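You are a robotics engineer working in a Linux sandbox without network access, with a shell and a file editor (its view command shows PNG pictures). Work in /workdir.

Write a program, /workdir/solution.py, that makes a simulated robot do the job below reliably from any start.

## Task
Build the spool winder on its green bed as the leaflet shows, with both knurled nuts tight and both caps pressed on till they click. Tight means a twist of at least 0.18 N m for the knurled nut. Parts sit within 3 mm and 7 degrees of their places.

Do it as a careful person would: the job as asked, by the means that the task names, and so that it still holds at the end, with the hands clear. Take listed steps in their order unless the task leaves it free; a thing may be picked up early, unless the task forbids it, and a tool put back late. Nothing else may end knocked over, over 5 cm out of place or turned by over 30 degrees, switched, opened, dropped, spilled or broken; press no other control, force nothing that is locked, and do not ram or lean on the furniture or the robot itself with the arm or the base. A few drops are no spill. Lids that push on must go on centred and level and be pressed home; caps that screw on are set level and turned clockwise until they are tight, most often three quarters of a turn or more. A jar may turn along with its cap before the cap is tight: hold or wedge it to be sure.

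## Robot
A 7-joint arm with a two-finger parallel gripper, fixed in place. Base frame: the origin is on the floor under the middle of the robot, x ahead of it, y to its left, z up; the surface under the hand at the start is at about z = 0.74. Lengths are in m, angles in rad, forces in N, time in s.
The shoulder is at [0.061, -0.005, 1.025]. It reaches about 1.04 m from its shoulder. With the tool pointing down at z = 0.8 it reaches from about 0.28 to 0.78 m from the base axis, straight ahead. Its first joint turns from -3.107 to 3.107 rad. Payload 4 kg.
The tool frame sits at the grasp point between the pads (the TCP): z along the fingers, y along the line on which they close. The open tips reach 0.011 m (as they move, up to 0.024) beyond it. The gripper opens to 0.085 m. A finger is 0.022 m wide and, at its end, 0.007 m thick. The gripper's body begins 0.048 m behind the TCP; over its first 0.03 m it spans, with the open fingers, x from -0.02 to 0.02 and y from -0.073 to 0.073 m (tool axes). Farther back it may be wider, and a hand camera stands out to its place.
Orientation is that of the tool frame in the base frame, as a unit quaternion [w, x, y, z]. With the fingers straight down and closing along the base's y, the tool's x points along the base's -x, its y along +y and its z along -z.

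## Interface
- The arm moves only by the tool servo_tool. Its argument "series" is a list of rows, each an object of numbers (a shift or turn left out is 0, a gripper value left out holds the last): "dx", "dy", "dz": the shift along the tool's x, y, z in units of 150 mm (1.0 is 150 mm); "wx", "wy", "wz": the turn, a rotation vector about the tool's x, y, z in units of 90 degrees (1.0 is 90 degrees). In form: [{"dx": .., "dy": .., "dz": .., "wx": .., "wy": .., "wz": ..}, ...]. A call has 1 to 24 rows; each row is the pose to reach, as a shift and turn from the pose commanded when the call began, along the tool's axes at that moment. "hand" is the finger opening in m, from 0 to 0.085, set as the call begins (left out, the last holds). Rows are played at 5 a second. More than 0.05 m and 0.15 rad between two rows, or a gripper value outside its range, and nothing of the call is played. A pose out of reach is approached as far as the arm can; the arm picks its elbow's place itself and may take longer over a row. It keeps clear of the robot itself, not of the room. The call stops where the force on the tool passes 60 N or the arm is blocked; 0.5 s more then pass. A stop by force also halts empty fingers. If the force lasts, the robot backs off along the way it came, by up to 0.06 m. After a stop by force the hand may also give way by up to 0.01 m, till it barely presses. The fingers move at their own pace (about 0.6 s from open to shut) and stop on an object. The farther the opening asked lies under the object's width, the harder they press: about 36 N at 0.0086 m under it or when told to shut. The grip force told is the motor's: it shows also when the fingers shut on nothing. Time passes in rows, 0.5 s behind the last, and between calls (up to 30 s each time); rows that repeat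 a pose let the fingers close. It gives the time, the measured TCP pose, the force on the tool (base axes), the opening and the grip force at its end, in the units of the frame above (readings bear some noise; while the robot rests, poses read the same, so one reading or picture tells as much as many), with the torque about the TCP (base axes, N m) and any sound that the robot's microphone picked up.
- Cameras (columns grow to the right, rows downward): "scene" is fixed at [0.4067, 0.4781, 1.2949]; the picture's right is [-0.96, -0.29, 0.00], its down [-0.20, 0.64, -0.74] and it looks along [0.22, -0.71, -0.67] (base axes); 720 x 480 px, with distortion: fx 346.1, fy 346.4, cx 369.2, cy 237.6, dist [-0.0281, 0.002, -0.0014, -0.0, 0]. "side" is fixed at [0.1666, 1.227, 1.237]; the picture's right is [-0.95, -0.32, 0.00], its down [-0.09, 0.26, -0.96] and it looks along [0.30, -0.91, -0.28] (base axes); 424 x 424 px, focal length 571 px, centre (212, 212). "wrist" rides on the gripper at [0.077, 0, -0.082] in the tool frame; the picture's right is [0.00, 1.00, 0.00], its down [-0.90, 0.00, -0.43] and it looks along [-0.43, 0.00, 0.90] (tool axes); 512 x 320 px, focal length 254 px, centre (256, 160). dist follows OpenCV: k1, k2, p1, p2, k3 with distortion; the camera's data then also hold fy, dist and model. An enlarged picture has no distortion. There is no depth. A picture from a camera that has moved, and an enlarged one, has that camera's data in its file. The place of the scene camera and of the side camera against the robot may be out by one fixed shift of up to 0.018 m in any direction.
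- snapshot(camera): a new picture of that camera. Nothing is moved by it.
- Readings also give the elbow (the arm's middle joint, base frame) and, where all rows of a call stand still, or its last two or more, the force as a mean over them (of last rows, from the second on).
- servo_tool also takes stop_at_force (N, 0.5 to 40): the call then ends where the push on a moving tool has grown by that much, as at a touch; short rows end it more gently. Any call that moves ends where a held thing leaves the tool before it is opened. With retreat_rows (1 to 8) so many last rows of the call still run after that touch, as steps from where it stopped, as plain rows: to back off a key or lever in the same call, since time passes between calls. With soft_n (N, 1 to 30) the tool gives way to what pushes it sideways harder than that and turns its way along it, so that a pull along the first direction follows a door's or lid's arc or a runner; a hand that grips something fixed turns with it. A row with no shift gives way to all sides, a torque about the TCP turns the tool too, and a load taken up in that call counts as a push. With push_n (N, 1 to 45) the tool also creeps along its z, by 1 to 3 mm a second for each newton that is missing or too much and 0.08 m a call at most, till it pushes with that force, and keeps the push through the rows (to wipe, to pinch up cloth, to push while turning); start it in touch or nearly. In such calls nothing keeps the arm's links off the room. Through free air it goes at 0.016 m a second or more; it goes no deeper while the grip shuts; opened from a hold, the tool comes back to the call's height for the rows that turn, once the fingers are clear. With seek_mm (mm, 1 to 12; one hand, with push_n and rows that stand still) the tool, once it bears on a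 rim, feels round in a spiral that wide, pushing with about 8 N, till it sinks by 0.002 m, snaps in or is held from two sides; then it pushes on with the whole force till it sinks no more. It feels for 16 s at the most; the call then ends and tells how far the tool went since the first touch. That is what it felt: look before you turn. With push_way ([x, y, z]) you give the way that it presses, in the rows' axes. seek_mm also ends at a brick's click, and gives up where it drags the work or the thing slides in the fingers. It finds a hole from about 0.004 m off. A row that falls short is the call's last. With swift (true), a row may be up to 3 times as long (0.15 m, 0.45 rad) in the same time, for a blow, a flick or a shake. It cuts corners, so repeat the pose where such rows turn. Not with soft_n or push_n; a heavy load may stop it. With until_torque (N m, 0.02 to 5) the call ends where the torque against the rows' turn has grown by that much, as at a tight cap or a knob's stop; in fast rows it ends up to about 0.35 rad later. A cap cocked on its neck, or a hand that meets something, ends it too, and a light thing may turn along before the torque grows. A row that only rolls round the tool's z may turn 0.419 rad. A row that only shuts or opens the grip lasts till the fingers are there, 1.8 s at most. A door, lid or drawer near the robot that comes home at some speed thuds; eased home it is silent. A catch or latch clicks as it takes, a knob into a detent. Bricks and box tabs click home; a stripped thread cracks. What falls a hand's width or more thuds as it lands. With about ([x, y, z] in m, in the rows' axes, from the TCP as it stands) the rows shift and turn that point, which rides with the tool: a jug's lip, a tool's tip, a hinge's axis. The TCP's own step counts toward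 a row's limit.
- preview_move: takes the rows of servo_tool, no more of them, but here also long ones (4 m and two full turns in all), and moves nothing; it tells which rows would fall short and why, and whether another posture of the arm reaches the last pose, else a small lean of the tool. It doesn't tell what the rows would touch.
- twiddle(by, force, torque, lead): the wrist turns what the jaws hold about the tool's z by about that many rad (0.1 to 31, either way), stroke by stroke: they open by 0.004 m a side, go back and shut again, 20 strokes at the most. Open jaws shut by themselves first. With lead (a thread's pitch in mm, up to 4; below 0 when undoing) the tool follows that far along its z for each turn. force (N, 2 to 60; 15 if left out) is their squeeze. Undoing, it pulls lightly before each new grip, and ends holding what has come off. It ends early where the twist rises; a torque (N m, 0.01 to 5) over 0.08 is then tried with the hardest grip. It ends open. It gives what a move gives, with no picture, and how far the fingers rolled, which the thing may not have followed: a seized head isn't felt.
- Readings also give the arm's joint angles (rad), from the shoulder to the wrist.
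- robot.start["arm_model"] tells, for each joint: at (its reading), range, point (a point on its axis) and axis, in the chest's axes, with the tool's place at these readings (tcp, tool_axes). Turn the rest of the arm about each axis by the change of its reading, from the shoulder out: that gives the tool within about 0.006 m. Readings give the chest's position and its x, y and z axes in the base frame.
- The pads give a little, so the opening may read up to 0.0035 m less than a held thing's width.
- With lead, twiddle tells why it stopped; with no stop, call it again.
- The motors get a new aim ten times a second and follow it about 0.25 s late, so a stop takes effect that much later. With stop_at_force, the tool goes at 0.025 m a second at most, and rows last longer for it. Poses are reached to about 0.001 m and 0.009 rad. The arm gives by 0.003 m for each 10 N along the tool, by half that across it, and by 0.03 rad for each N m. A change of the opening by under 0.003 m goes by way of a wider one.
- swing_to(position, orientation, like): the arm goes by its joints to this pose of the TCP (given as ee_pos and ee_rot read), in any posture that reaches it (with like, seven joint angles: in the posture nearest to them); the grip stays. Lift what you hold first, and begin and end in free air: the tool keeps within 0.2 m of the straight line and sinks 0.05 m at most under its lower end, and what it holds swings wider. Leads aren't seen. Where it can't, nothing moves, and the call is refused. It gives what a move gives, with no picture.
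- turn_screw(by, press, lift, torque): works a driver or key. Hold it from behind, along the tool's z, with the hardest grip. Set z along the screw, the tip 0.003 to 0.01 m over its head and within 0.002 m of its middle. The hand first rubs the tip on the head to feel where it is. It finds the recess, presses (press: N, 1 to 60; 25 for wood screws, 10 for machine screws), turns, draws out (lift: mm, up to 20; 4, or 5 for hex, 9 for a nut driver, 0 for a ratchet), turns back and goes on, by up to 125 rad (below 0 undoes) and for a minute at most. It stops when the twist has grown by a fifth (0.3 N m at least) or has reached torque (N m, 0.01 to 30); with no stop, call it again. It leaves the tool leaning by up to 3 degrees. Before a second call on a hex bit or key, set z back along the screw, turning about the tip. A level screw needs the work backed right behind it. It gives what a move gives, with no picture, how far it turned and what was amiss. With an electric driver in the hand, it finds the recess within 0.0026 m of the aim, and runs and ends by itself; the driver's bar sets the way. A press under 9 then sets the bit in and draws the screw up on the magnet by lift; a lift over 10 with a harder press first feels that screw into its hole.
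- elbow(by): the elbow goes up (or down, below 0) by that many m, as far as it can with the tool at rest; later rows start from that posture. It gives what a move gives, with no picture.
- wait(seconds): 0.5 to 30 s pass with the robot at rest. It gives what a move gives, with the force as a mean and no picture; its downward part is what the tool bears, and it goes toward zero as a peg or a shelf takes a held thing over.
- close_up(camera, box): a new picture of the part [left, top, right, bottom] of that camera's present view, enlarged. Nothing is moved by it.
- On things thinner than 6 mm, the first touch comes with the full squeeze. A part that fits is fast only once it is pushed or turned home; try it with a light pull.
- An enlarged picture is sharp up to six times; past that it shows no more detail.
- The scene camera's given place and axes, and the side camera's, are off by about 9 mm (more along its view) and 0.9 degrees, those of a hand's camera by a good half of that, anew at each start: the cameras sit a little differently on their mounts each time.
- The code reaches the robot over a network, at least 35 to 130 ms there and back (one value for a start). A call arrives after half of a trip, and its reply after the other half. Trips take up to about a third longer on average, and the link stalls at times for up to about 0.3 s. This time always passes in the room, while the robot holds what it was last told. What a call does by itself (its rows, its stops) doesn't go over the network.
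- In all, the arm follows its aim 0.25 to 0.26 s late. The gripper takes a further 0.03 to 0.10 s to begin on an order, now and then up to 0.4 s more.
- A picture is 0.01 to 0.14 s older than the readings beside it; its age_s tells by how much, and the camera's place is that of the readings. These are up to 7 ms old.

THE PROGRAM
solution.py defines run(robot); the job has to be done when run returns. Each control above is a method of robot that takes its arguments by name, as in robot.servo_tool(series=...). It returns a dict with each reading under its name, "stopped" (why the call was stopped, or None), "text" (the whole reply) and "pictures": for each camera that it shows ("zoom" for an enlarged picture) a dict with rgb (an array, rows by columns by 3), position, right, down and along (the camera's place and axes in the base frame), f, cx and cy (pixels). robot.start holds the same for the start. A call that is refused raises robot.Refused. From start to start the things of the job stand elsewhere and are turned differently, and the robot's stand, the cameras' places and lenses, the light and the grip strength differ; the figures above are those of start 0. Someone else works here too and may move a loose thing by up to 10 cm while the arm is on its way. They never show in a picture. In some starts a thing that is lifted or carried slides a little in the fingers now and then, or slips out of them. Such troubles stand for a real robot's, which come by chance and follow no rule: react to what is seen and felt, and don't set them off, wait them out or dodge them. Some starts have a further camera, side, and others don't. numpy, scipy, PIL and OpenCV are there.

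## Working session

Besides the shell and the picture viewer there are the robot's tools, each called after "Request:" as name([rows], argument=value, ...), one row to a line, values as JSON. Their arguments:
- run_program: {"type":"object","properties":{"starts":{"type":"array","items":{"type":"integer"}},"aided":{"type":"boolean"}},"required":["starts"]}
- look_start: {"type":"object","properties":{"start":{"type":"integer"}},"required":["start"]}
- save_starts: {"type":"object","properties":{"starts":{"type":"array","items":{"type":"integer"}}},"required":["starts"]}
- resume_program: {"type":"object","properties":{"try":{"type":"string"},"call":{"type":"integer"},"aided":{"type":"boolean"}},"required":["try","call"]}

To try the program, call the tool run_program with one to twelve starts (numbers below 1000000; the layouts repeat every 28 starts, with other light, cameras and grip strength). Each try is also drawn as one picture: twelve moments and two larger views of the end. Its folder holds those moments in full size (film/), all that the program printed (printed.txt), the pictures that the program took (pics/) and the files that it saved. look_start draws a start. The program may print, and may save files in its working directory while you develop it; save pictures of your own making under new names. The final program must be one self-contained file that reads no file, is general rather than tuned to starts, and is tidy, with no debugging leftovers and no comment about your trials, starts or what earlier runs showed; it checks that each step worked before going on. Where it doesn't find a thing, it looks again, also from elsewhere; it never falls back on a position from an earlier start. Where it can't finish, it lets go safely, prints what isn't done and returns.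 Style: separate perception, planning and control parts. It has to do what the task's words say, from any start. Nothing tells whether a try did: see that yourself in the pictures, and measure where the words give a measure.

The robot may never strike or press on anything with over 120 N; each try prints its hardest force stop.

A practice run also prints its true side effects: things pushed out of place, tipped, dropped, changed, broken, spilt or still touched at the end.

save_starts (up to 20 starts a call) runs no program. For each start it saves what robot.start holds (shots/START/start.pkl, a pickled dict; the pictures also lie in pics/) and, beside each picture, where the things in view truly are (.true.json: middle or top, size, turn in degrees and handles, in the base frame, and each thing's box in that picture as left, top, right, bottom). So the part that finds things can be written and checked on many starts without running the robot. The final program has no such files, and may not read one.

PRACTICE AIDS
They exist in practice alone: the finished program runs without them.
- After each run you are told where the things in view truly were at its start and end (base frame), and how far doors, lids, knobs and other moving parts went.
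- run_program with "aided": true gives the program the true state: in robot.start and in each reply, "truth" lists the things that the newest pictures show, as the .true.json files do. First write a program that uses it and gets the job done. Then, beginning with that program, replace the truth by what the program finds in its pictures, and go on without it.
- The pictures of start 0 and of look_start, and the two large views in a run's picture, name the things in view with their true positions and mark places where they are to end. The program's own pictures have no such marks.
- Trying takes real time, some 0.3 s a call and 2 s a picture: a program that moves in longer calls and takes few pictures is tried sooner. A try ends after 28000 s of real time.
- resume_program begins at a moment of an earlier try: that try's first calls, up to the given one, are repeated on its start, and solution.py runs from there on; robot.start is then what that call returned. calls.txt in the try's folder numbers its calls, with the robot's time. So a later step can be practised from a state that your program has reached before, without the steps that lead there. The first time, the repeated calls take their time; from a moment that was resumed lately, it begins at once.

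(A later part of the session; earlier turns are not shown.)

```bash
cd /workdir; cat src/40_planning.py src/50_arm.py
```

```text
# ---------------------------------------------------------------------------
# Planning: reach, clearance, routes and grasps
# ---------------------------------------------------------------------------

TOOL_DOWN = np.diag([-1.0, 1.0, -1.0])


def tool_axes(heading, tilt=0.0):
    """Fingers down, turned about the vertical, then tilted about their closing line toward the camera."""
    return about_z(heading) @ TOOL_DOWN @ turn([0, tilt, 0])


def heading_of(pose):
    return float(np.arctan2(-pose.R[0, 1], pose.R[1, 1]))


def box_surface(low, high, spacing):
    axes = [np.linspace(a, b, max(2, int(np.ceil((b - a) / spacing)) + 1)) for a, b in zip(low, high)]
    grid = np.stack(np.meshgrid(*axes, indexing="ij"), -1).reshape(-1, 3)
    return grid[((grid == np.array(low)) | (grid == np.array(high))).any(1)]


@lru_cache(maxsize=None)
def hand_balls(opening_mm):
    """Balls (x, y, z, radius in the tool's frame) that cover the hand and wrist."""
    opening = opening_mm * MM
    span = 0.061 + 0.12 * opening
    fingers = finger_boxes(opening)
    groups = [(box_surface(*box, 0.0056), 0.0) for box in fingers[:4]]
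    groups += [(box_surface(*box, 0.011), 0.002) for box in fingers[4:]]
    groups += [(box_surface(*box, 0.015), 0.006) for box in (
        ((-0.016, -span, -0.095), (0.016, span, -0.054)), ((-0.058, -0.015, -0.116), (-0.038, 0.015, -0.080)),
        ((0.066, -0.018, -0.113), (0.100, 0.018, -0.082)), ((0.060, -0.043, -0.158), (0.085, 0.043, -0.137)))]
    groups += [(np.outer(np.linspace(0.125, 0.27, 7), -UP), 0.046), (np.outer([0.31], -UP), 0.062)]
    return np.concatenate([np.c_[points, np.full(len(points), radius)] for points, radius in groups])


class Reach:
    """Which tool poses the arm takes with its elbow up and its wrist clear of the stops."""

    ROLL_LIMIT = 2.7

    def __init__(self, start):
        model = start["arm_model"]
        chest = Pose(start["chest position"], np.array(start["chest axes"]).T)
        points = chest(model["point"])
        self.shoulder, elbow, wrist = points[1], points[3], points[5]
        self.upper, self.fore = np.linalg.norm(elbow - self.shoulder), np.linalg.norm(wrist - elbow)
        self.hand = np.linalg.norm(chest(model["tcp"]) - wrist)
        self.fold_limit, self.bend_limit = model["range"][3][1], model["range"][5][1]

    def wrist(self, pose):
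        return pose.p - self.hand * pose.R[:, 2]

    def bearing(self, point):
        return float(np.arctan2(*(point - self.shoulder)[1::-1]))

    def roll(self, pose):
        """About the last joint's angle; it is 0 with the camera on the far side."""
        return wrap(heading_of(pose) - self.bearing(self.wrist(pose)) - np.pi)

    def allows(self, pose, spare=0.008):
        line = self.wrist(pose) - self.shoulder
        length = np.linalg.norm(line)
        if length > self.upper + self.fore - spare or abs(self.roll(pose)) > self.ROLL_LIMIT + 0.2 - 25 * spare:
            return False
        fold = np.arccos(np.clip((length ** 2 - self.upper ** 2 - self.fore ** 2) / (2 * self.upper * self.fore), -1, 1))
        rise = np.arctan2(self.fore * np.sin(fold), self.upper + self.fore * np.cos(fold))
        forearm = turn(unit(np.cross(line, UP)) * (rise - fold)) @ unit(line)
        return fold < self.fold_limit - 10 * spare and angle_between(forearm, pose.R[:, 2]) < self.bend_limit - 10 * spare

    def between(self, a, b, shares):
        """Poses from a to b; the tool turns the way that keeps the last joint off its stops."""
        first, last = heading_of(a), heading_of(b)
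        sweep = (self.roll(b) - self.roll(a) + self.bearing(self.wrist(b)) - self.bearing(self.wrist(a)))
        sweep = last - first + 2 * np.pi * np.round((sweep - last + first) / (2 * np.pi))
        lean_a, lean_b = about_z(-first) @ a.R, about_z(-last) @ b.R
        change = rotvec(lean_b @ lean_a.T)
        return [Pose(a.p + s * (b.p - a.p), about_z(first + s * sweep) @ turn(s * change) @ lean_a) for s in shares]

    def steps(self, a, b, stride, twist):
        """The number of steps from a to b, of at most that stride and twist."""
        poses = self.between(a, b, np.linspace(0, 1, 5))
        angle = sum(np.linalg.norm(rotvec(q.R @ p.R.T)) for p, q in zip(poses, poses[1:]))
        return max(1, int(np.ceil(max(np.linalg.norm(b.p - a.p) / stride, angle / twist))))


def blocks_of(shape, pose):
    """Upright rounded boxes (x, y, yaw, half length, half width, rounding, top) that cover a shape."""
    if pose.lean > 0.2:
        hull = pose(shape.hull)
        (x, y), (length, width), degrees = cv2.minAreaRect(hull[:, :2].astype(np.float32))
        return [(x, y, np.radians(degrees), length / 2, width / 2, 0, hull[:, 2].max())]
    blocks = []
    for solid in shape.solids:
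        if not solid.hole:
            x, y, top = pose([*solid.at, solid.top])
            half = np.abs(solid.rim).max(0)
            if solid.round or len(solid.rim) > 30 and abs(half[0] - half[1]) < 2 * MM:
                blocks.append((x, y, 0, 0, 0, solid.radius * max(1, (1 + solid.taper) / 2), top))
            else:
                blocks.append((x, y, pose.yaw, *half, 0, top))
    return blocks


class Space:
    """The room as the planner knows it: blocks for the kit, a distance field for the rest."""

    def __init__(self, reach, table, blocks=(), surroundings=None):
        self.reach, self.table, self.surroundings = reach, table, surroundings
        self.blocks = np.array(blocks, float).reshape(-1, 7)

    def clearance(self, balls, pose):
        """The least gap between those balls, carried by the tool, and anything but the table."""
        points, radii = pose(balls[:, :3]), balls[:, 3]
        gap = 0.05
        if self.surroundings is not None:
            gap = min(gap, (self.surroundings.distance(points) - radii).min())
        reachable = np.linalg.norm(self.blocks[:, :2] - pose.p[:2], axis=1) - self.blocks[:, 3:6].sum(1) < 0.18
        blocks = self.blocks[reachable & (self.blocks[:, 6] > (points[:, 2] - radii).min() - gap)]
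        if len(blocks):
            low = points[:, 2] - radii < blocks[:, 6].max() + gap
            points, radii = points[low], radii[low]
            x, y, yaw, length, width, rounding, top = blocks.T[:, :, None]
            dx, dy, above = points[:, 0] - x, points[:, 1] - y, points[:, 2] - top
            along = np.abs(dx * np.cos(yaw) + dy * np.sin(yaw)) - length
            across = np.abs(dy * np.cos(yaw) - dx * np.sin(yaw)) - width
            aside = np.hypot(np.maximum(along, 0), np.maximum(across, 0)) - rounding
            aside = aside + np.minimum(np.maximum(along, across), 0)
            apart = np.where((aside > 0) & (above > 0), np.hypot(aside, above), np.maximum(aside, above))
            gap = min(gap, (apart - radii).min())
        if (points[:, 2] - radii).min(initial=np.inf) < self.table:
            gap = min(gap, 0.0)
        return float(gap)

    def line_clearance(self, balls, a, b, stride=0.012):
        count = self.reach.steps(a, b, stride, 0.15)
        poses = self.reach.between(a, b, np.linspace(0, 1, count + 1))
        if not all(self.reach.allows(pose, 0.002) for pose in poses[1:]):
            return -1.0
        return min(self.clearance(balls, pose) for pose in poses)

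    def route(self, balls, start, goal, hub):
        """Waypoints from start to goal: straight if that is clear, else higher up or by way of the hub."""
        wanted = min(0.015, self.clearance(balls, start) - 0.002, self.clearance(balls, goal) - 0.002)

        def raised(pose, height):
            for share in (0, 0.3, 0.6, 1):
                way = unit(UP - share * pose.R[:, 2] * 3)
                lifted = pose.shifted(way * max(0, height - pose.p[2]) / way[2])
                if self.reach.allows(lifted):
                    return lifted
            return pose

        def at_hub(pose, height):
            roll = np.clip(self.reach.roll(pose), -2.4, 2.4)
            return Pose([*hub[:2], height], tool_axes(self.reach.bearing(hub) + np.pi + roll))

        heights = self.table + np.array([0.12, 0.15, 0.19, 0.24])
        options = [[]] + [[raised(start, z), raised(goal, z)] for z in heights]
        options += [[raised(start, z), at_hub(start, z), at_hub(goal, z), raised(goal, z)] for z in heights[1:]]
        best, best_gap = None, -np.inf
        for via in options:
            gap, path = np.inf, [start, *via, goal]
            for a, b in zip(path, path[1:]):
                gap = min(gap, self.line_clearance(balls, a, b, 0.02))
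                if gap <= best_gap:
                    break
            if gap > best_gap:
                best, best_gap = path[1:], gap
            if gap >= wanted:
                break
        return best if best_gap > min(0.0, wanted) else None


def pad_spot(opening, tilt):
    """The point of the tool that is level with the lowest finger corner, under the middle of the grip."""
    lean, half, height = abs(tilt), 0.011, 0.007
    along_tip = min(height / max(np.tan(lean), 1e-9), 2 * half / np.cos(lean) - height * np.tan(lean))
    inward = (along_tip - height * np.tan(lean)) / 2
    corner = np.array([-half, 0, tip_reach(opening)])
    return (corner + inward * np.array([np.cos(lean), 0, np.sin(lean)])) * [1 if tilt >= 0 else -1, 1, 1]


def grasp_pose(kind, pose, heading, tilt):
    axes = tool_axes(heading, tilt)
    return Pose(pose([0, 0, kind.floor * MM]) - axes @ pad_spot(kind.width * MM, tilt), axes)


def approach_opening(kind):
    return min(kind.width + 12, 85) * MM


def plan_grasp(space, kind, pose):
    """The tool's pose for taking an upright part and the hovering pose before it, or None."""
    if kind.closing:
        headings = [pose.yaw + np.radians(angle + side) for angle in kind.closing for side in (90, 270)]
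    else:
        headings = np.radians(np.arange(0, 360, 15))
    balls = hand_balls(round(approach_opening(kind) / MM))
    options = []
    for heading in headings:
        for degrees in (0, 8, -8, 16, -16, 24, -24, 32, 40, 48):
            grasp = grasp_pose(kind, pose, heading, np.radians(degrees))
            cost = abs(degrees) + 15 * (abs(degrees) > kind.most_tilt) + 3 * abs(space.reach.roll(grasp))
            options.append((cost, grasp))
    best = (np.inf, None)
    for cost, grasp in sorted(options, key=lambda option: option[0]):
        if cost >= best[0]:
            break
        if not space.reach.allows(grasp):
            continue
        rise = (kind.shape.height - kind.floor * MM + 0.03) * unit(UP - grasp.R[:, 2])
        hover = grasp.shifted(rise * max(1, 0.07 / rise[2]))
        gap = space.clearance(balls, grasp)
        if gap > 0.002 and space.reach.allows(hover) and space.reach.allows(grasp.shifted(0.03 * UP)):
            gap = min(gap, space.line_clearance(balls, hover, grasp))
            cost += 60 * max(0, 1 - gap / 0.01) ** 2
            if gap > 0.002 and cost < best[0]:
                best = (cost, (grasp, hover))
    return best[1]


def plan_release(space, kind, held, spot, yaws, rise):
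    """The best pose for a held part, standing at `spot` with one of those yaws, or None."""
    balls = hand_balls(round(kind.width + 9))
    best = (np.inf, None)
    for yaw in yaws:
        goal = Pose(spot, about_z(yaw))
        tool = goal @ held.inverse()
        cost = 3 * abs(space.reach.roll(tool))
        if cost < best[0] and space.reach.allows(tool) and space.reach.allows(tool.shifted(rise * UP)):
            gap = space.line_clearance(balls, tool.shifted(rise * UP), tool, 0.02)
            cost += 60 * max(0, 1 - gap / 0.008) ** 2
            if gap > 0.0005 and cost < best[0]:
                best = (cost, goal)
    return best[1]


def meshing_yaw(gear, spot, neighbour, neighbour_pose):
    """A yaw at which a gear at `spot` has its teeth in its neighbour's gaps."""
    line = np.arctan2(*(spot - neighbour_pose.p)[1::-1])
    return line + np.pi + (np.pi - neighbour.teeth * (neighbour_pose.yaw - line)) / gear.teeth


# ---------------------------------------------------------------------------
# Control: the arm, the hand and its camera
# ---------------------------------------------------------------------------

class Trouble(Exception):
    """A step did not work out."""


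class Arm:
    """Moves the tool to poses in the base frame and keeps the newest readings."""

    def __init__(self, robot):
        self.robot = robot
        self.reach = Reach(robot.start)
        self.heard = ""
        self.note(robot.start)
        self.aim = self.tool
        self.mount = Pose()
        self.camera_on_tool = self.tool.inverse() @ View(robot.start["pictures"]["wrist"], Pose()).given
        self.lens = robot.start["pictures"]["wrist"]

    def note(self, reply):
        w, x, y, z = reply["ee_rot"]
        self.reply = reply
        self.tool = Pose(reply["ee_pos"], Rotation.from_quat([x, y, z, w]).as_matrix())
        self.opening = float(np.clip(reply["grip_width"], 0, 0.085))
        self.force = np.array(reply["ft_force"])
        dev_reply(reply)  # DEV

    def run(self, control, **arguments):
        """Call a control that moves the tool by itself."""
        self.note(getattr(self.robot, control)(**arguments))
        self.aim = self.tool
        return self.reply

    def play(self, poses, **options):
        """Pass through those poses; False if the robot stopped on the way."""
        for first in range(0, len(poses), 24):
            chunk, back = poses[first:first + 24], self.aim.inverse()
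            steps = [back @ pose for pose in chunk]
            series = [dict(zip(("dx", "dy", "dz", "wx", "wy", "wz"),
                               np.r_[step.p / 0.15, rotvec(step.R) / (np.pi / 2)].tolist())) for step in steps]
            self.note(self.robot.servo_tool(series=series, **options))
            self.aim = chunk[-1]
            if self.reply["stopped"] and "row's line" in self.reply["stopped"]:
                line = unit(chunk[-1].p - back.inverse().p)
                nearest = min(chunk, key=lambda pose: np.linalg.norm(pose.p - self.tool.p))
                self.aim = nearest.shifted(line * np.dot(self.tool.p - nearest.p, line))
            elif (self.reply["stopped"] or "push_n" in options or "soft_n" in options
                  or "now the measured" in self.reply["text"]):
                self.aim = self.tool
            if self.reply["stopped"]:
                return False
        return True

    def move(self, *waypoints, stride=0.03, **options):
        """Go through the waypoints in straight lines, easing into and out of each."""
        poses, last = [], self.aim
        for goal in waypoints:
            count = self.reach.steps(last, goal, stride / 1.5, 0.09)
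            shares = np.arange(1, count + 1) / count
            if np.linalg.norm(goal.p - last.p) + np.linalg.norm(goal.R - last.R) > 1e-6 or len(waypoints) == 1:
                poses += self.reach.between(last, goal, shares ** 2 * (3 - 2 * shares))
            last = goal
        return self.play(poses + [last], **options)

    def feel(self, shift, force, stride=0.004, **options):
        """Shift the tool slowly; False if it met that force on the way."""
        count = max(1, int(np.ceil(np.linalg.norm(shift) / stride)))
        return self.play([self.aim.shifted(shift * k / count) for k in range(1, count + 1)],
                         stop_at_force=force, **options)

    def settle(self, goal, point=(0, 0, 0)):
        """Take out what the arm's tracking leaves between a point of the tool and its goal."""
        for _ in range(4):
            miss, twist = goal(point) - self.tool(point), rotvec(goal.R @ self.tool.R.T)
            if np.linalg.norm(miss) < 0.3 * MM and np.linalg.norm(twist) < 0.005:
                break
            axes = turn(twist) @ self.aim.R
            self.move(Pose(self.aim(point) + miss - axes @ point, axes))

    def grip(self, opening):
        self.play([self.aim] * 4, hand=float(np.clip(opening, 0, 0.085)))

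    def lift_elbow(self):
        if abs(self.reply["joint angles"][2]) > 0.3:
            self.note(self.robot.elbow(by=0.1))

    def looking_pose(self, point, axes, distance):
        """The tool's pose with those axes that has the point in the clear part of the picture."""
        camera = self.camera_on_tool
        return Pose(point - axes @ camera(distance * unit(np.array([0, -0.15, 1]))), axes)

    def look(self, points=None, margin=0.0):
        """A picture from the hand, enlarged to show those points and a margin round them."""
        size = np.array(self.lens["rgb"].shape[1::-1])
        centre, half = size / 2, size / 2
        if points is not None:
            local = (self.tool @ self.camera_on_tool @ self.mount).inverse()(points)
            depth = np.maximum(local[:, 2:], 0.02)
            pixels = local[:, :2] / depth * self.lens["f"] + [self.lens["cx"], self.lens["cy"]]
            low, high = np.clip(pixels.min(0), 0, size), np.clip(pixels.max(0), 0, size)
            needed = (high - low) / 2 + margin * self.lens["f"] / depth.mean()
            half = np.array([8, 5]) * np.clip(np.ceil((needed / [8, 5]).max()), 6, size[1] // 10)
            centre = np.clip((low + high) / 2, half, size - half)
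        box = np.r_[np.round(centre) - half, np.round(centre) + half].astype(int).tolist()
        picture = self.robot.close_up(camera="wrist", box=box)["pictures"]["zoom"]
        return View(picture, self.mount, self.tool, self.opening)
```

```bash
cd /workdir; cat src/60_job.py dev/devtools.py dev/lib0.py
```

```text
class Job:
    def __init__(self, robot):
        self.arm = Arm(robot); self.reach = self.arm.reach
        self.table = 0.74
        self.loose = []   # [kind, pose]
        self.built = []
        self.held = None; self.kind=None
        self.surroundings=None
        T=robot.start['truth']
        for t in T:
            for k in KINDS:
                if k.name==t['name']:
                    p=Pose([*t['centre'][:2],self.table+k.rest*MM],about_z(np.radians(t['yaw'])))
                    if k is CRANK: p=p@Pose([-0.0222,0,0])
                    self.loose.append([k,p])
        g=[p for k,p in self.loose if k is GUIDE][0]
        self.bed=Pose([g.p[0]-0.1605,g.p[1]+0.340,self.table],about_z(-np.pi/2))
        class S:
            def distance(_,P): return np.minimum(P[:,1]-(g.p[1]-0.135), np.where(abs(P[:,1]-g.p[1]-0.285)<0.23,((g.p[0]+0.09-P[:,0])*0.81+(P[:,2]-0.74)*0.586),1))
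        self.surroundings=S()
        self.hub=self.bed([0.05,-0.05,0])

    def space(self):
        blocks = blocks_of(BED, self.bed)
        for kind, pose in self.loose + self.built:
            blocks += blocks_of(kind.shape, pose)
        return Space(self.reach, self.table, blocks, self.surroundings)

    def balls(self):
        balls = hand_balls(round(self.arm.opening / MM))
        if self.held is not None:
            hull = self.held(self.kind.shape.hull)
            balls = np.r_[balls, np.c_[hull, np.zeros(len(hull))]]
        return balls

    def travel(self, goal):
        t=time.time()
        path = self.space().route(self.balls(), self.arm.aim, goal, self.hub)
        if path is None:
            raise Trouble("no clear way")
        if not self.arm.move(*path):
            raise Trouble("stopped")
        dev('travel',len(path),'%.2fs'%(time.time()-t),'j',self.arm.reply['joint angles'],'err',(self.arm.tool.p-goal.p)*1e3)
        self.arm.lift_elbow()

    def calibrate(self):
        arm=self.arm; views=[]
        for heading,tilt in ((90,0),(180,20),(270,0),(180,-10)):
            centre=self.bed([0.055,0.025,0.02])
            self.travel(arm.looking_pose(centre,tool_axes(np.radians(heading),np.radians(tilt)),0.28))
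            for x in ((-0.065,0.06),(0.055,0.178)):
                views.append(arm.look(self.bed([[a,b,0.014] for a in x for b in (-0.036,0.086)]),0.004))
        arm.mount,self.bed,share=calibrate(views,self.bed)
        dev('mount',dev_pose(arm.mount),'bed',dev_pose(self.bed),share)
        self.table=self.bed.p[2]

    def pick(self,entry):
        arm=self.arm; kind,pose=entry
        plan=plan_grasp(self.space(),kind,pose)
        if plan is None: raise Trouble('no grasp')
        grasp,hover=plan
        self.travel(hover); arm.grip(approach_opening(kind))
        view=arm.look(pose(kind.shape.hull),0.008)
        found,share=fit_standing(kind,view,pose,0.006)
        dev(kind.name,'found',(found.p-pose.p)*1e3,np.degrees(found.yaw-pose.yaw),share); dev_view('find',view,kind.shape,found)
        entry[1]=pose=found
        grasp,hover=plan_grasp(self.space(),kind,pose)
        dev('grasp heading',np.degrees(heading_of(grasp)),'tilt',np.degrees(angle_between(grasp.R[:,2],-UP)))
        self.travel(hover)
        near=grasp.shifted(unit(hover.p-grasp.p)*0.02)
        if not arm.feel(grasp.p-hover.p,8,0.005): dev('BUMP')
        arm.settle(grasp)
        arm.grip(0)
        dev('gripped',arm.opening,arm.reply['grip_force'],arm.force,(arm.tool.p-grasp.p)*1e3)
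        self.loose.remove(entry); self.kind=kind
        held=arm.tool.inverse()@pose
        view=arm.look(pose(kind.shape.hull),0.004)
        p2,share=fit_standing(kind,view,pose,0.002,0.05); dev_view('gripped',view,kind.shape,p2)
        self.held=arm.tool.inverse()@p2
        dev(' table fit',dev_pose(Pose(self.held.p-held.p,self.held.R@held.R.T)),share)
        free,share=fit_held(kind,view,self.held)
        dev(' free fit',dev_pose(Pose(free.p-self.held.p,free.R@self.held.R.T)),share)
        self.bias=free.inverse()@self.held
        arm.feel(0.022*UP,25)

    def recheck(self):
        arm=self.arm; kind=self.kind
        view=arm.look((arm.tool@self.held)(kind.shape.hull),0.006)
        free,share=fit_held(kind,view,self.held); dev_view('held',view,kind.shape,arm.tool@free)
        new=free@self.bias
        dev(' recheck',dev_pose(Pose(new.p-self.held.p,new.R@self.held.R.T)),share,arm.opening)
        self.held=new

    def fit(self,seat):
        arm=self.arm; kind=seat.kind
        spot=self.bed(np.array([seat.x,seat.y,seat.z+BED_TOP])*MM)
        if kind in (MEDIUM_GEAR,SPINDLE_GEAR):
            nk,npose=self.built[-1]
            yaws=meshing_yaw(kind,spot,nk,npose)+2*np.pi*np.arange(kind.teeth)/kind.teeth
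        elif kind.symmetry: yaws=self.bed.yaw+2*np.pi*np.arange(kind.symmetry)/kind.symmetry
        else: yaws=np.radians(np.arange(0,360,10))
        rise=(seat.entry-seat.z+4)*MM
        goal=plan_release(self.space(),kind,self.held,spot,yaws,rise)
        if goal is None: raise Trouble('no release')
        self.travel(goal.shifted((rise+0.01)*UP)@self.held.inverse())
        self.recheck()
        above=goal.shifted(rise*UP)@self.held.inverse()
        arm.move(above); arm.settle(above,self.held.p)
        dev(' above err',((arm.tool@self.held).p-goal.p)*1e3,'heading',np.degrees(heading_of(above)))
        ok=arm.feel(-(rise+0.002)*UP,6,0.003)
        left=lambda:((arm.tool@self.held).p-goal.p)*1e3
        dev(' down',ok,left(),arm.force)
        if seat.fastening=='screw':
            for _ in range(4):
                r=arm.run('twiddle',by=31,force=15,torque=0.3,lead=1.25); dev(' twiddled',left(),arm.reply['moment'],arm.opening)
                if r['stopped'] or 'twist' in r['text']: break
        elif seat.fastening=='press':
            for f in (15,25,35):
                arm.feel(-0.012*UP,f,0.001); dev(' pressed',f,left(),arm.force)
                if 'click' in arm.reply['text']: break
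        elif left()[2]>1.5:
            arm.play([arm.aim]*3,push_n=8,seek_mm=3); dev(' sought',left(),arm.force)
        arm.grip((kind.width+9)*MM); self.held=None
        self.built.append([kind,goal])
        arm.feel(0.03*UP,10,0.005); arm.move(arm.aim.shifted(0.05*UP))
        view=arm.look(goal(kind.shape.hull),0.006)
        found,share=fit_standing(kind,view,goal,0.003,0.1); dev_view('seated',view,kind.shape,found)
        dev(' seated',(found.p-goal.p)*1e3,np.degrees(found.yaw-goal.yaw),share)
        self.built[-1][1]=found

def run(robot):
    job=Job(Counting(robot))
    job.arm.move(Pose([0.48,0,job.arm.tool.p[2]],job.arm.tool.R),Pose([0.5,0,1.0],tool_axes(np.pi/2)))
    job.calibrate()
    for seat in LEAFLET:
        dev('=====',seat.kind.name)
        entry=[e for e in job.loose if e[0] is seat.kind][0]
        job.pick(entry); job.fit(seat)
import pickle, time
LOG=[]; VERBOSE=[False]; CLOCK=[0.0]; NCALL=[0]; TRUTH={}
np.set_printoptions(precision=2,suppress=True,linewidth=200)
def dev(*a): print('[%6.1f #%d]'%(CLOCK[0],NCALL[0]),*a)
def dev_reply(r):
    CLOCK[0]=r['clock']
    known=('clock','ee_pos','ee_rot','ft_force','moment','grip_width','grip_force','joint angles','elbow:','joints allow','chest ','hardest press','stops so far')
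    extra=[l for l in r['text'].split('\n') if not l.startswith(known)]
    if extra: dev('   >>',' | '.join(extra).replace('the force on the tool changed by as much as was asked; the commanded pose now lies on the row\'s line, as far along as the tool got','touch'),r['ft_force'],r['grip_width'])
def dev_view(tag,view,shape=None,pose=None,**kw):
    im=np.ascontiguousarray(view.rgb[...,::-1]).copy()
    if shape is not None:
        for p in view.outline(shape,view.camera.inverse()@pose)[1]: cv2.circle(im,(int(p[0]*16),int(p[1]*16)),10,(0,255,0),-1,cv2.LINE_AA,4)
    cv2.putText(im,'#%d %s'%(NCALL[0],tag),(4,16),0,0.55,(0,0,255),1,cv2.LINE_AA)
    cv2.imwrite('v%04d.jpg'%NCALL[0],im,[cv2.IMWRITE_JPEG_QUALITY,85])
    pickle.dump(dict(tag=tag,n=NCALL[0],cam=(view.camera.p,view.camera.R),given=(view.given.p,view.given.R),tool=(view.tool.p,view.tool.R),opening=view.opening,pose=None if pose is None else (pose.p,pose.R),**kw),open('v%04d.pkl'%NCALL[0],'wb'))
def dev_pose(p): return '%s rot %s'%(p.p*1e3,np.degrees(rotvec(p.R)))
class Counting:
    def __init__(s,r): s.r=r; s.start=r.start
    def __getattr__(s,n):
        f=getattr(s.r,n)
        def call(**k):
            out=f(**k); NCALL[0]+=1
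            for t in out.get('truth',[]) or []: TRUTH.setdefault(t['name'],[]).append(t)
            return out
        return call
import numpy as np, cv2, pickle
from scipy.spatial.transform import Rotation as Rot
def qmat(q): return Rot.from_quat([q[1],q[2],q[3],q[0]]).as_matrix()
def matq(R):
    q=Rot.from_matrix(R).as_quat(); return [float(q[3]),float(q[0]),float(q[1]),float(q[2])]
R0=np.diag([-1.,1,-1])
def down(yaw=0,pitch=0):
    return Rot.from_euler('z',yaw,degrees=True).as_matrix()@Rot.from_euler('y',-pitch,degrees=True).as_matrix()@R0
class Arm:
    def __init__(s,robot):
        s.r=robot; s.last=robot.start; s.p=np.array(s.last['ee_pos']); s.R=qmat(s.last['ee_rot'])
    def row(s,p,R):
        d=s.R.T@(p-s.p)/0.15; w=Rot.from_matrix(s.R.T@R).as_rotvec()/(np.pi/2)
        return dict(zip(['dx','dy','dz','wx','wy','wz'],map(float,[*d,*w])))
    def move(s,p,R=None,step=0.04,astep=0.14,hold=1,**kw):
        p=np.array(p,float); R=s.R if R is None else R
        rv=Rot.from_matrix(s.R.T@R).as_rotvec()
        n=max(1,int(np.ceil(max(np.linalg.norm(p-s.p)/step,np.linalg.norm(rv)/astep))))
        P=[(s.p+(p-s.p)*k/n,s.R@Rot.from_rotvec(rv*k/n).as_matrix()) for k in range(1,n+1)]+[(p,R)]*hold
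        while P:
            c,P=P[:24],P[24:]
            s.last=s.r.servo_tool(series=[s.row(*x) for x in c],**kw)
            if s.last['stopped']:
                print('STOP',s.last['stopped']); s.p=np.array(s.last['ee_pos']); s.R=qmat(s.last['ee_rot']); break
            s.p,s.R=c[-1]
        return s.last
def proj(c,P):
    d=np.asarray(P,float)-c['position']; z=d@c['along']
    return np.stack([c['cx']+c['f']*(d@c['right'])/z, c['cy']+c['f']*(d@c['down'])/z],-1)
CAM=np.array([0.077,0,-0.082]); CAL=np.array([-0.431,0,0.902]); CDN=np.array([-0.902,0,-0.431])
def wcam(a):
    return dict(position=a.p+a.R@CAM,along=a.R@CAL,down=a.R@CDN,right=a.R@np.array([0,1.,0]),f=254.1,cx=256,cy=160)
def zoom(a,P,half):
    c=wcam(a); u,v=proj(c,P); z=(np.array(P)-c['position'])@c['along']; h=half*254.1/z
    box=[u-h*1.6,v-h,u+h*1.6,v+h]
    box=[max(0,box[0]),max(0,box[1]),min(512,box[2]),min(320,box[3])]
    return a.r.close_up(camera='wrist',box=[int(round(b)) for b in box])
def look(a,P,R,dist,v=110):
    d=CAL+CDN*(v-160)/254.1; d/=np.linalg.norm(d)
    return a.move(np.array(P)-R@d*dist-R@CAM,R,hold=2)
class Kin:
    def __init__(s,start):
        m=start['arm_model']; A=np.array(start['chest axes']).T; o=np.array(start['chest position'])
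        s.at=np.array(m['at']); s.rng=np.array(m['range']); s.pt=np.array(m['point'])@A.T+o
        s.ax=np.array(m['axis'])@A.T; s.ax/=np.linalg.norm(s.ax,axis=1)[:,None]
        s.tcp=A@np.array(m['tcp'])+o; s.R=A@np.array(m['tool_axes']).T
    def fk(s,q):
        Rs=Rot.from_rotvec(s.ax*(q-s.at)[:,None]).as_matrix()
        R=np.eye(3); t=np.zeros(3); P=[];A=[]
        for i in range(7):
            P.append(R@s.pt[i]+t); A.append(R@s.ax[i])
            t=t+R@(s.pt[i]-Rs[i]@s.pt[i]); R=R@Rs[i]
        return R@s.tcp+t,R@s.R,np.array(P),np.array(A)
    def ik(s,p,R,yaw):
        az=np.arctan2(p[1],p[0]-0.06)
        q=np.array([az,0.6,0,1.4,0,1.1,np.clip(np.radians(yaw)-np.pi-az,-3,3)])
        free=[0,1,3,4,5,6]
        for _ in range(60):
            pp,RR,P,A=s.fk(q)
            e=np.r_[p-pp,0.3*Rot.from_matrix(R@RR.T).as_rotvec()]
            if np.linalg.norm(e)<1e-4: return q
            J=np.r_[np.cross(A,pp-P).T,0.3*A.T][:,free]
            dq=J.T@np.linalg.solve(J@J.T+1e-4*np.eye(6),e)
            q[free]+=dq*min(1,0.4/np.abs(dq).max()); q=np.clip(q,s.rng[:,0],s.rng[:,1]); q[3]=max(q[3],0.2)
        return None
def pose(yaw,tilt=0,taz=0):
    ax=np.array([np.sin(np.radians(taz)),-np.cos(np.radians(taz)),0])
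    return Rot.from_rotvec(ax*np.radians(tilt)).as_matrix()@down(yaw)
def swing(a,k,p,R,yaw):
    q=k.ik(np.array(p),R,yaw)
    if q is None: print('no ik',p); return None
    a.last=a.r.swing_to(position=[float(x) for x in p],orientation=matq(R),like=[float(x) for x in q])
    a.p=np.array(p,float); a.R=R
    if a.last['stopped'] or np.linalg.norm(a.p-a.last['ee_pos'])>0.003: print(a.last['text'])
    return a.last
def look2(a,k,P,yaw,tilt,taz,dist,v=120):
    R=pose(yaw,tilt,taz); d=CAL+CDN*(v-160)/254.1; d/=np.linalg.norm(d)
    return swing(a,k,np.array(P)-R@d*dist-R@CAM,R,yaw)
```

```bash
cd /workdir; ls runs shots/0 shots/0/pics; cat runs/008_start8/printed.txt | head -60; python3 - <<'E'
import pickle
s=pickle.load(open('shots/0/start.pkl','rb'))
print(s.keys()); print(s['arm_model'])
E
```

```text
runs:
003_start0
004_start0
005_start0
006_start8
007_start8
008_start8

shots/0:
pics
start.pkl

shots/0/pics:
000_scene.json
000_scene.png
000_scene.true.json
000_side.json
000_side.png
000_side.true.json
000_wrist.json
000_wrist.png
000_wrist.true.json
[   3.2 #1]    >> out of reach, approached as far as the arm can: row 13 (row 13: joint 6, 7 at its end (1 is at the shoulder); short by 0.005 m and 0.07 rad) [0.9, 0.2, -0.9] 0.0854
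[   4.2 #2]    >> out of reach, approached as far as the arm can: row 2 (row 2: joint 6, 7 at its end (1 is at the shoulder); short by 0.028 m and 0.0 rad) [-0.2, 0.6, 0.4] 0.0854
[   4.2 #2] travel 1 0.40s j [2.423, -1.169, 1.061, 1.552, 1.133, 2.039, 3.063] err [-60.21  19.2   87.01]
[   5.1 #3]    >> out of reach, approached as far as the arm can: row 1 [0.1, 0.1, -0.9] 0.0854
[   6.5 #6]    >> out of reach, approached as far as the arm can: row 3 (row 3: joint 6, 7 at its end (1 is at the shoulder); short by 0.002 m and 0.105 rad) [0.1, -1.1, -0.1] 0.0854
[   6.5 #6] travel 1 0.74s j [2.428, -1.178, 1.047, 1.562, 1.136, 2.049, 3.063] err [-3.36 16.69 95.68]
[   7.5 #7]    >> out of reach, approached as far as the arm can: row 1 [0.7, -0.6, 1.1] 0.0854
[   8.9 #10]    >> out of reach, approached as far as the arm can: row 3 (row 3: joint 6, 7 at its end (1 is at the shoulder); short by 0.004 m and 0.105 rad) [0.2, -0.8, -0.3] 0.0854
[   8.9 #10] travel 1 0.65s j [2.423, -1.18, 1.04, 1.581, 1.141, 2.042, 3.068] err [-64.99  12.4   85.31]
[   9.8 #11]    >> out of reach, approached as far as the arm can: row 1 [-0.3, 0.5, -0.2] 0.0854
[  14.4 #14] travel 1 1.56s j [2.236, -0.754, 1.347, 1.815, 0.925, 1.529, 1.571] err [-128.62   40.99   84.29]
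[  16.5 #17] mount [ 3.34 -5.59 -2.45] rot [ 0.07 -0.01 -0.44] bed [529.2   34.94 740.01] rot [  0.     0.   -89.75] 0.9805527123848515
[  16.5 #17] ===== large gear
[  22.2 #18] travel 1 1.53s j [1.689, -0.906, 1.651, 1.714, 0.923, 1.391, 2.904] err [ -44.4  -502.3    83.43]
[  23.5 #19]    >> out of reach, approached as far as the arm can: row 1 [-0.1, 0.6, -0.6] 0.0854
[  25.3 #20]    >> mean force: [0.0, -0.05, -0.13] [-0.6, 0.5, 0.1] 0.0336
[  25.3 #21] large gear found [0. 0. 0.] -6.000000000000009 0.0
[  25.3 #21] grasp heading -149.99999999999997 tilt 0.0
[  26.7 #22]    >> mean force: [-0.14, -0.02, 0.04] [0.5, -0.5, -0.2] 0.0336
[  26.7 #22] travel 1 0.35s j [1.723, -0.761, 1.85, 1.71, 0.768, 1.253, 3.049] err [ -44.1  -501.9    84.03]
[  27.6 #23]    >> out of reach, approached as far as the arm can: row 1 [0.0, 0.1, 0.2] 0.0336
[  34.7 #25]    >> stopped in row 15: the force on the tool passed its limit at 62 N (the readings are from after the stop); the commanded pose is now the measured one [0.4, 1.2, 0.8] 0.0336
[  46.7 #30]    >> mean force: [0.02, -0.06, 0.03] [0.1, 0.1, 0.2] 0.0
[  46.7 #30] gripped 0.0 30.0 [0.1 0.1 0.2] [ 0.1   0.5  -0.37]
[  46.7 #31]  table fit [-2.41 -2.18  0.  ] rot [ 0.    0.   -2.05] 0.1134453781512605
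[  46.7 #31]  free fit [ 0.15 -0.09  0.96] rot [0.04 2.55 0.26] 0.13524590163934427
[  53.9 #33] travel 1 1.93s j [2.676, -0.637, 2.423, 1.691, 0.457, 0.974, -1.721] err [ 4.6  -3.62 16.89]
[  55.4 #34]    >> out of reach, approached as far as the arm can: row 1 [0.1, -0.8, -0.3] 0.0
[  55.4 #35]  recheck [-0.63  0.07 -1.36] rot [-0.04 -2.68 -0.73] 0.08583690987124463 0.0
[  60.6 #40]  above err [-0.23  0.75 66.73] heading 104.60325866936073
[  63.2 #41]    >> stopped in row 10: touch [0.3, 1.8, 0.3] 0.0
[  63.2 #41]  down False [ 0.07  0.65 44.23] [0.3 1.8 0.3]
[  80.2 #42]    >> mean force: [2.56, -0.34, 7.91] | the tool went since the first touch: [-0.002, -0.0046, 0.0001] [3.8, 0.0, 7.9] 0.0
[  80.2 #42]  sought [-1.51 -3.8  44.15] [3.8 0.  7.9]
[  82.2 #43]    >> mean force: [-0.09, -0.04, -0.08] [0.1, -0.3, 0.3] 0.0298
[  85.4 #46]  seated [0.07 2.53 0.  ] -3.323884411708019 0.062111801242236024
[  85.4 #46] ===== medium gear
[  90.0 #47] travel 1 2.01s j [2.37, -0.681, 1.984, 2.285, 0.927, 0.801, -0.915] err [-3.3  -0.4  -3.58]
[  92.3 #48]    >> out of reach, approached as far as the arm can: row 1 [0.1, 0.0, -0.2] 0.0298
[  93.9 #49]    >> mean force: [0.06, 0.1, 0.19] [-0.8, 0.2, 0.4] 0.0586
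[  93.9 #50] medium gear found [-0.41 -0.87  0.  ] 0.37179848691207035 0.8652482269503546
[  93.9 #50] grasp heading -172.62820151308793 tilt 0.0
[  95.6 #51] travel 1 0.62s j [2.836, -0.407, 2.733, 2.274, 0.319, 0.524, -0.218] err [-3.59 -0.13 -3.28]
[  96.5 #52]    >> out of reach, approached as far as the arm can: row 1 [-0.4, -0.2, -0.6] 0.0586
[ 105.5 #58]    >> mean force: [0.18, 0.15, 0.0] [0.9, -0.1, -0.9] 0.047
[ 105.5 #58] gripped 0.047 37.5 [ 0.9 -0.1 -0.9] [ 0.01 -0.23 -0.08]
[ 105.5 #59]  table fit [-0.07  0.63 -0.  ] rot [-0.   -0.   -0.05] 0.7894736842105263
[ 105.5 #59]  free fit [ 0.62  0.01 -0.82] rot [-0.04  0.01 -0.  ] 0.7744360902255639
[ 112.2 #61] travel 3 3.81s j [2.433, -0.986, 2.066, 1.782, 1.005, 1.052, 0.382] err [-4.62  0.35 -5.91]
[ 114.7 #63]  recheck [-0.3  -0.36 -0.18] rot [0.09 0.28 0.13] 0.8113207547169812 0.047
[ 119.9 #68]  above err [-0.55 -0.61 19.08] heading -114.1343175991042
[ 122.1 #69]    >> stopped in row 7: touch [0.2, -1.1, 1.0] 0.047
[ 122.1 #69]  down False [-0.15 -0.71  0.08] [ 0.2 -1.1  1. ]
[ 123.7 #70]    >> mean force: [0.16, -0.26, 0.1] [0.7, -0.7, -1.1] 0.0564
[ 126.9 #73]  seated [ 0.06 -0.65  0.  ] 0.21597749408355446 0.8515901060070671
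[ 126.9 #73] ===== spindle gear
[ 131.1 #74]    >> out of reach, approached as far as the arm can: row 13 (row 13: joint 1 at its end (1 is at the shoulder); short by 0.012 m and 0.017 rad) [-0.3, 0.3, 0.3] 0.0564
[ 131.1 #74] travel 1 1.56s j [3.063, -1.288, 1.702, 0.951, 1.255, 1.641, -0.496] err [-21.3  -35.9   -3.69]
[ 132.0 #75]    >> out of reach, approached as far as the arm can: row 1 [-0.5, 0.4, -0.6] 0.0564
[ 133.8 #76]    >> mean force: [-0.14, -0.08, -0.13] [-0.5, -0.7, -0.9] 0.0256
dict_keys(['stopped', 'text', 'clock', 'ee_pos', 'ee_rot', 'ft_force', 'moment', 'grip_width', 'grip_force', 'joint angles', 'elbow', 'chest position', 'chest axes', 'pictures', 'arm_model'])
{'at': [0.15987, 0.40596, 0.55798, 1.33256, -0.21188, 1.46206, -2.7571], 'range': [[-3.05433, 3.05433], [-2.19911, 2.19911], [-3.05433, 3.05433], [0.03491, 2.53073], [-3.05433, 3.05433], [-2.04204, 2.04204], [-3.05433, 3.05433]], 'point': [[0.06, 0.0, -0.1284], [0.0609, -0.0053, 0.0], [0.1439, 0.0016, 0.1933], [0.2281, 0.0207, 0.3852], [0.4224, -0.0512, 0.3612], [0.5201, -0.0905, 0.3497], [0.5201, -0.0903, 0.1823]], 'axis': [[0.0, 0.0, 1.0], [-0.1591, 0.9873, 0.0], [-0.3899, -0.0628, -0.9187], [0.3453, 0.9149, -0.2091], [-0.9216, 0.3726, 0.1087], [0.3748, 0.9271, 0.0], [0.0002, -0.0001, 1.0]], 'slides': [False, False, False, False, False, False, False], 'tcp': [0.5201, -0.0903, 0.0402], 'tool_axes': [[-1.0, -0.0003, 0.0002], [-0.0003, 1.0, 0.0001], [-0.0002, 0.0001, -1.0]]}
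```

View /workdir/start0/pics/000_scene.png

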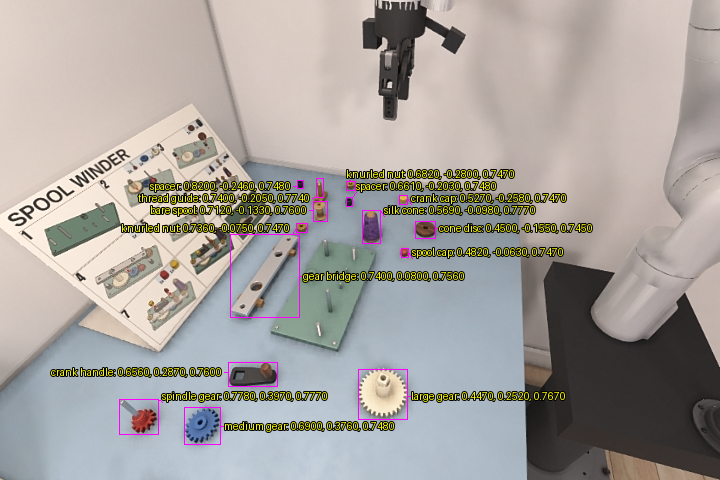

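```bash
cd /workdir; python3 - <<'E'
import pickle, json, numpy as np
np.set_printoptions(precision=2,suppress=True,linewidth=200)
for n in range(28):
    s=pickle.load(open(f'shots/{n}/start.pkl','rb'))
    T=json.load(open(f'shots/{n}/pics/000_scene.true.json'))
    if isinstance(T,dict): T=T.get('things',T)
    b=[t for t in T if t['name']=='gear bridge'][0]
    print(n,np.array(s['ee_pos']),np.array(s['ee_rot']),np.array(s['joint angles']),np.array(s['chest position']),'bridge',np.array(b['centre']),list(s['pictures']), np.array(s['pictures']['scene']['position']))
E
```

```text
0 [ 0.52 -0.09  1.06] [0. 0. 1. 0.] [ 0.16  0.41  0.56  1.33 -0.21  1.46 -2.76] [0.   0.   1.02] bridge [0.74 0.08 0.76] ['scene', 'wrist', 'side'] [0.41 0.48 1.29]
1 [0.36 0.29 1.11] [0. 0. 1. 0.] [ 0.76  0.24 -0.01  1.38  0.    1.52  2.38] [-0.   -0.    1.02] bridge [0.69 0.13 0.76] ['scene', 'wrist', 'side'] [0.4  0.63 1.45]
2 [ 0.53 -0.1   1.01] [0. 0. 1. 0.] [ 0.24  0.5   0.73  1.41 -0.33  1.36 -2.65] [0.   0.   1.02] bridge [ 0.69 -0.17  0.76] ['scene', 'wrist', 'side'] [0.23 0.47 1.3 ]
3 [0.41 0.14 1.02] [0. 0. 1. 0.] [-0.32  0.29 -0.89  1.71  0.24  1.25  2.51] [-0.    0.    1.02] bridge [0.74 0.08 0.76] ['scene', 'wrist', 'side'] [0.42 0.63 1.3 ]
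4 [ 0.46 -0.07  1.08] [0. 0. 1. 0.] [ 0.18  0.22  0.45  1.52 -0.1   1.42 -2.87] [ 0.   -0.    1.02] bridge [0.69 0.13 0.76] ['scene', 'wrist', 'side'] [0.05 0.63 1.45]
5 [0.45 0.1  1.06] [0. 0. 1. 0.] [-0.53  0.43 -1.14  1.53  0.39  1.44  2.51] [-0.   -0.    1.02] bridge [0.74 0.08 0.76] ['scene', 'wrist', 'side'] [0.22 0.63 1.45]
6 [0.3  0.35 1.04] [0. 0. 1. 0.] [ 0.95  0.29 -0.04  1.54  0.01  1.31  2.15] [ 0.   -0.    1.02] bridge [0.74 0.08 0.76] ['scene', 'wrist', 'side'] [0.4  0.63 1.29]
7 [0.5  0.15 1.03] [0. 0. 1. 0.] [-0.22  0.51 -0.88  1.41  0.39  1.4   2.48] [ 0.   -0.    1.02] bridge [0.74 0.08 0.76] ['scene', 'wrist', 'side'] [0.07 0.48 1.29]
8 [ 0.46 -0.03  1.12] [0. 0. 1. 0.] [ 2.17 -0.71  1.37  1.43  0.72  1.81  2.48] [0.   0.   1.02] bridge [ 0.69 -0.02  0.76] ['scene', 'wrist', 'side'] [0.23 0.48 1.45]
9 [0.52 0.14 1.01] [0. 0. 1. 0.] [-0.2   0.59 -0.85  1.38  0.44  1.37  2.49] [ 0.   -0.    1.02] bridge [ 0.69 -0.17  0.76] ['scene', 'wrist', 'side'] [0.07 0.48 1.31]
10 [ 0.42 -0.06  1.11] [0. 0. 1. 0.] [ 0.89  0.51  1.74  1.53 -0.51  1.69 -2.34] [-0.   -0.    1.02] bridge [0.69 0.03 0.76] ['scene', 'wrist', 'side'] [0.22 0.63 1.3 ]
11 [0.42 0.2  1.1 ] [0. 0. 1. 0.] [ 0.18  0.27 -0.46  1.38  0.12  1.51  2.52] [-0.    0.    1.02] bridge [0.69 0.13 0.76] ['scene', 'wrist', 'side'] [0.24 0.48 1.3 ]
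12 [ 0.27 -0.37  1.02] [0. 0. 1. 0.] [-1.01  0.31  0.06  1.58 -0.02  1.25 -2.07] [ 0.   -0.    1.02] bridge [ 0.69 -0.17  0.76] ['scene', 'wrist', 'side'] [0.06 0.48 1.45]
13 [0.41 0.21 1.1 ] [0. 0. 1. 0.] [ 0.13  0.27 -0.57  1.42  0.15  1.49  2.45] [0.   0.   1.02] bridge [0.74 0.08 0.76] ['scene', 'wrist', 'side'] [0.24 0.63 1.3 ]
14 [0.37 0.27 1.09] [0. 0. 1. 0.] [ 0.58  0.25 -0.17  1.43  0.04  1.47  2.39] [0.   0.   1.02] bridge [0.74 0.13 0.76] ['scene', 'wrist', 'side'] [0.39 0.63 1.45]
15 [ 0.46 -0.02  1.05] [0. 0. 1. 0.] [-0.82  0.44 -1.15  1.56  0.41  1.4   2.78] [-0.   -0.    1.02] bridge [0.79 0.13 0.76] ['scene', 'wrist', 'side'] [0.41 0.49 1.45]
16 [0.31 0.34 1.08] [0. 0. 1. 0.] [ 0.93  0.26  0.01  1.45 -0.    1.43  2.22] [0.   0.   1.02] bridge [0.74 0.08 0.76] ['scene', 'wrist', 'side'] [0.4  0.48 1.45]
17 [ 0.49 -0.24  1.01] [0. 0. 1. 0.] [-0.11  0.5   0.64  1.39 -0.3   1.35 -2.38] [0.   0.   1.02] bridge [ 0.69 -0.17  0.76] ['scene', 'wrist', 'side'] [0.24 0.48 1.3 ]
18 [0.47 0.   1.09] [0. 0. 1. 0.] [-0.79  0.57 -1.38  1.42  0.56  1.6   2.6 ] [0.   0.   1.02] bridge [0.74 0.08 0.76] ['scene', 'wrist', 'side'] [0.07 0.49 1.3 ]
19 [ 0.45 -0.19  1.07] [0. 0. 1. 0.] [ 0.04  0.35  0.74  1.43 -0.24  1.45 -2.45] [ 0.   -0.    1.02] bridge [0.69 0.13 0.76] ['scene', 'wrist', 'side'] [0.41 0.48 1.29]
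20 [0.35 0.3  1.11] [0. 0. 1. 0.] [ 0.78  0.24 -0.02  1.38  0.    1.51  2.35] [-0.    0.    1.02] bridge [0.74 0.03 0.76] ['scene', 'wrist', 'side'] [0.41 0.48 1.29]
21 [ 0.41 -0.21  1.12] [0. 0. 1. 0.] [-0.13  0.23  0.55  1.39 -0.12  1.55 -2.47] [-0.   -0.    1.02] bridge [0.74 0.13 0.76] ['scene', 'wrist', 'side'] [0.06 0.62 1.3 ]
22 [0.46 0.06 1.03] [0. 0. 1. 0.] [-0.58  0.44 -1.08  1.59  0.39  1.35  2.59] [-0.    0.    1.02] bridge [0.69 0.13 0.76] ['scene', 'wrist', 'side'] [0.42 0.63 1.29]
23 [ 0.42 -0.18  1.1 ] [0. 0. 1. 0.] [ 0.01  0.24  0.62  1.45 -0.14  1.5  -2.53] [-0.    0.    1.02] bridge [0.69 0.03 0.76] ['scene', 'wrist', 'side'] [0.05 0.63 1.45]
24 [ 0.48 -0.26  1.02] [0. 0. 1. 0.] [-0.24  0.48  0.53  1.36 -0.24  1.36 -2.38] [-0.    0.    1.02] bridge [ 0.69 -0.02  0.76] ['scene', 'wrist', 'side'] [0.23 0.48 1.3 ]
25 [0.44 0.14 1.1 ] [0. 0. 1. 0.] [-0.43  0.43 -1.2   1.41  0.4   1.57  2.4 ] [-0.   -0.    1.02] bridge [0.74 0.03 0.76] ['scene', 'wrist', 'side'] [0.07 0.49 1.3 ]
26 [ 0.38 -0.25  1.12] [0. 0. 1. 0.] [-0.33  0.22  0.44  1.4  -0.09  1.55 -2.38] [ 0.   -0.    1.02] bridge [0.74 0.03 0.76] ['scene', 'wrist', 'side'] [0.06 0.48 1.46]
27 [ 0.44 -0.13  1.04] [0. 0. 1. 0.] [ 0.14  0.26  0.59  1.61 -0.15  1.32 -2.66] [-0.   -0.    1.02] bridge [0.74 0.13 0.76] ['scene', 'wrist', 'side'] [0.07 0.48 1.3 ]
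```

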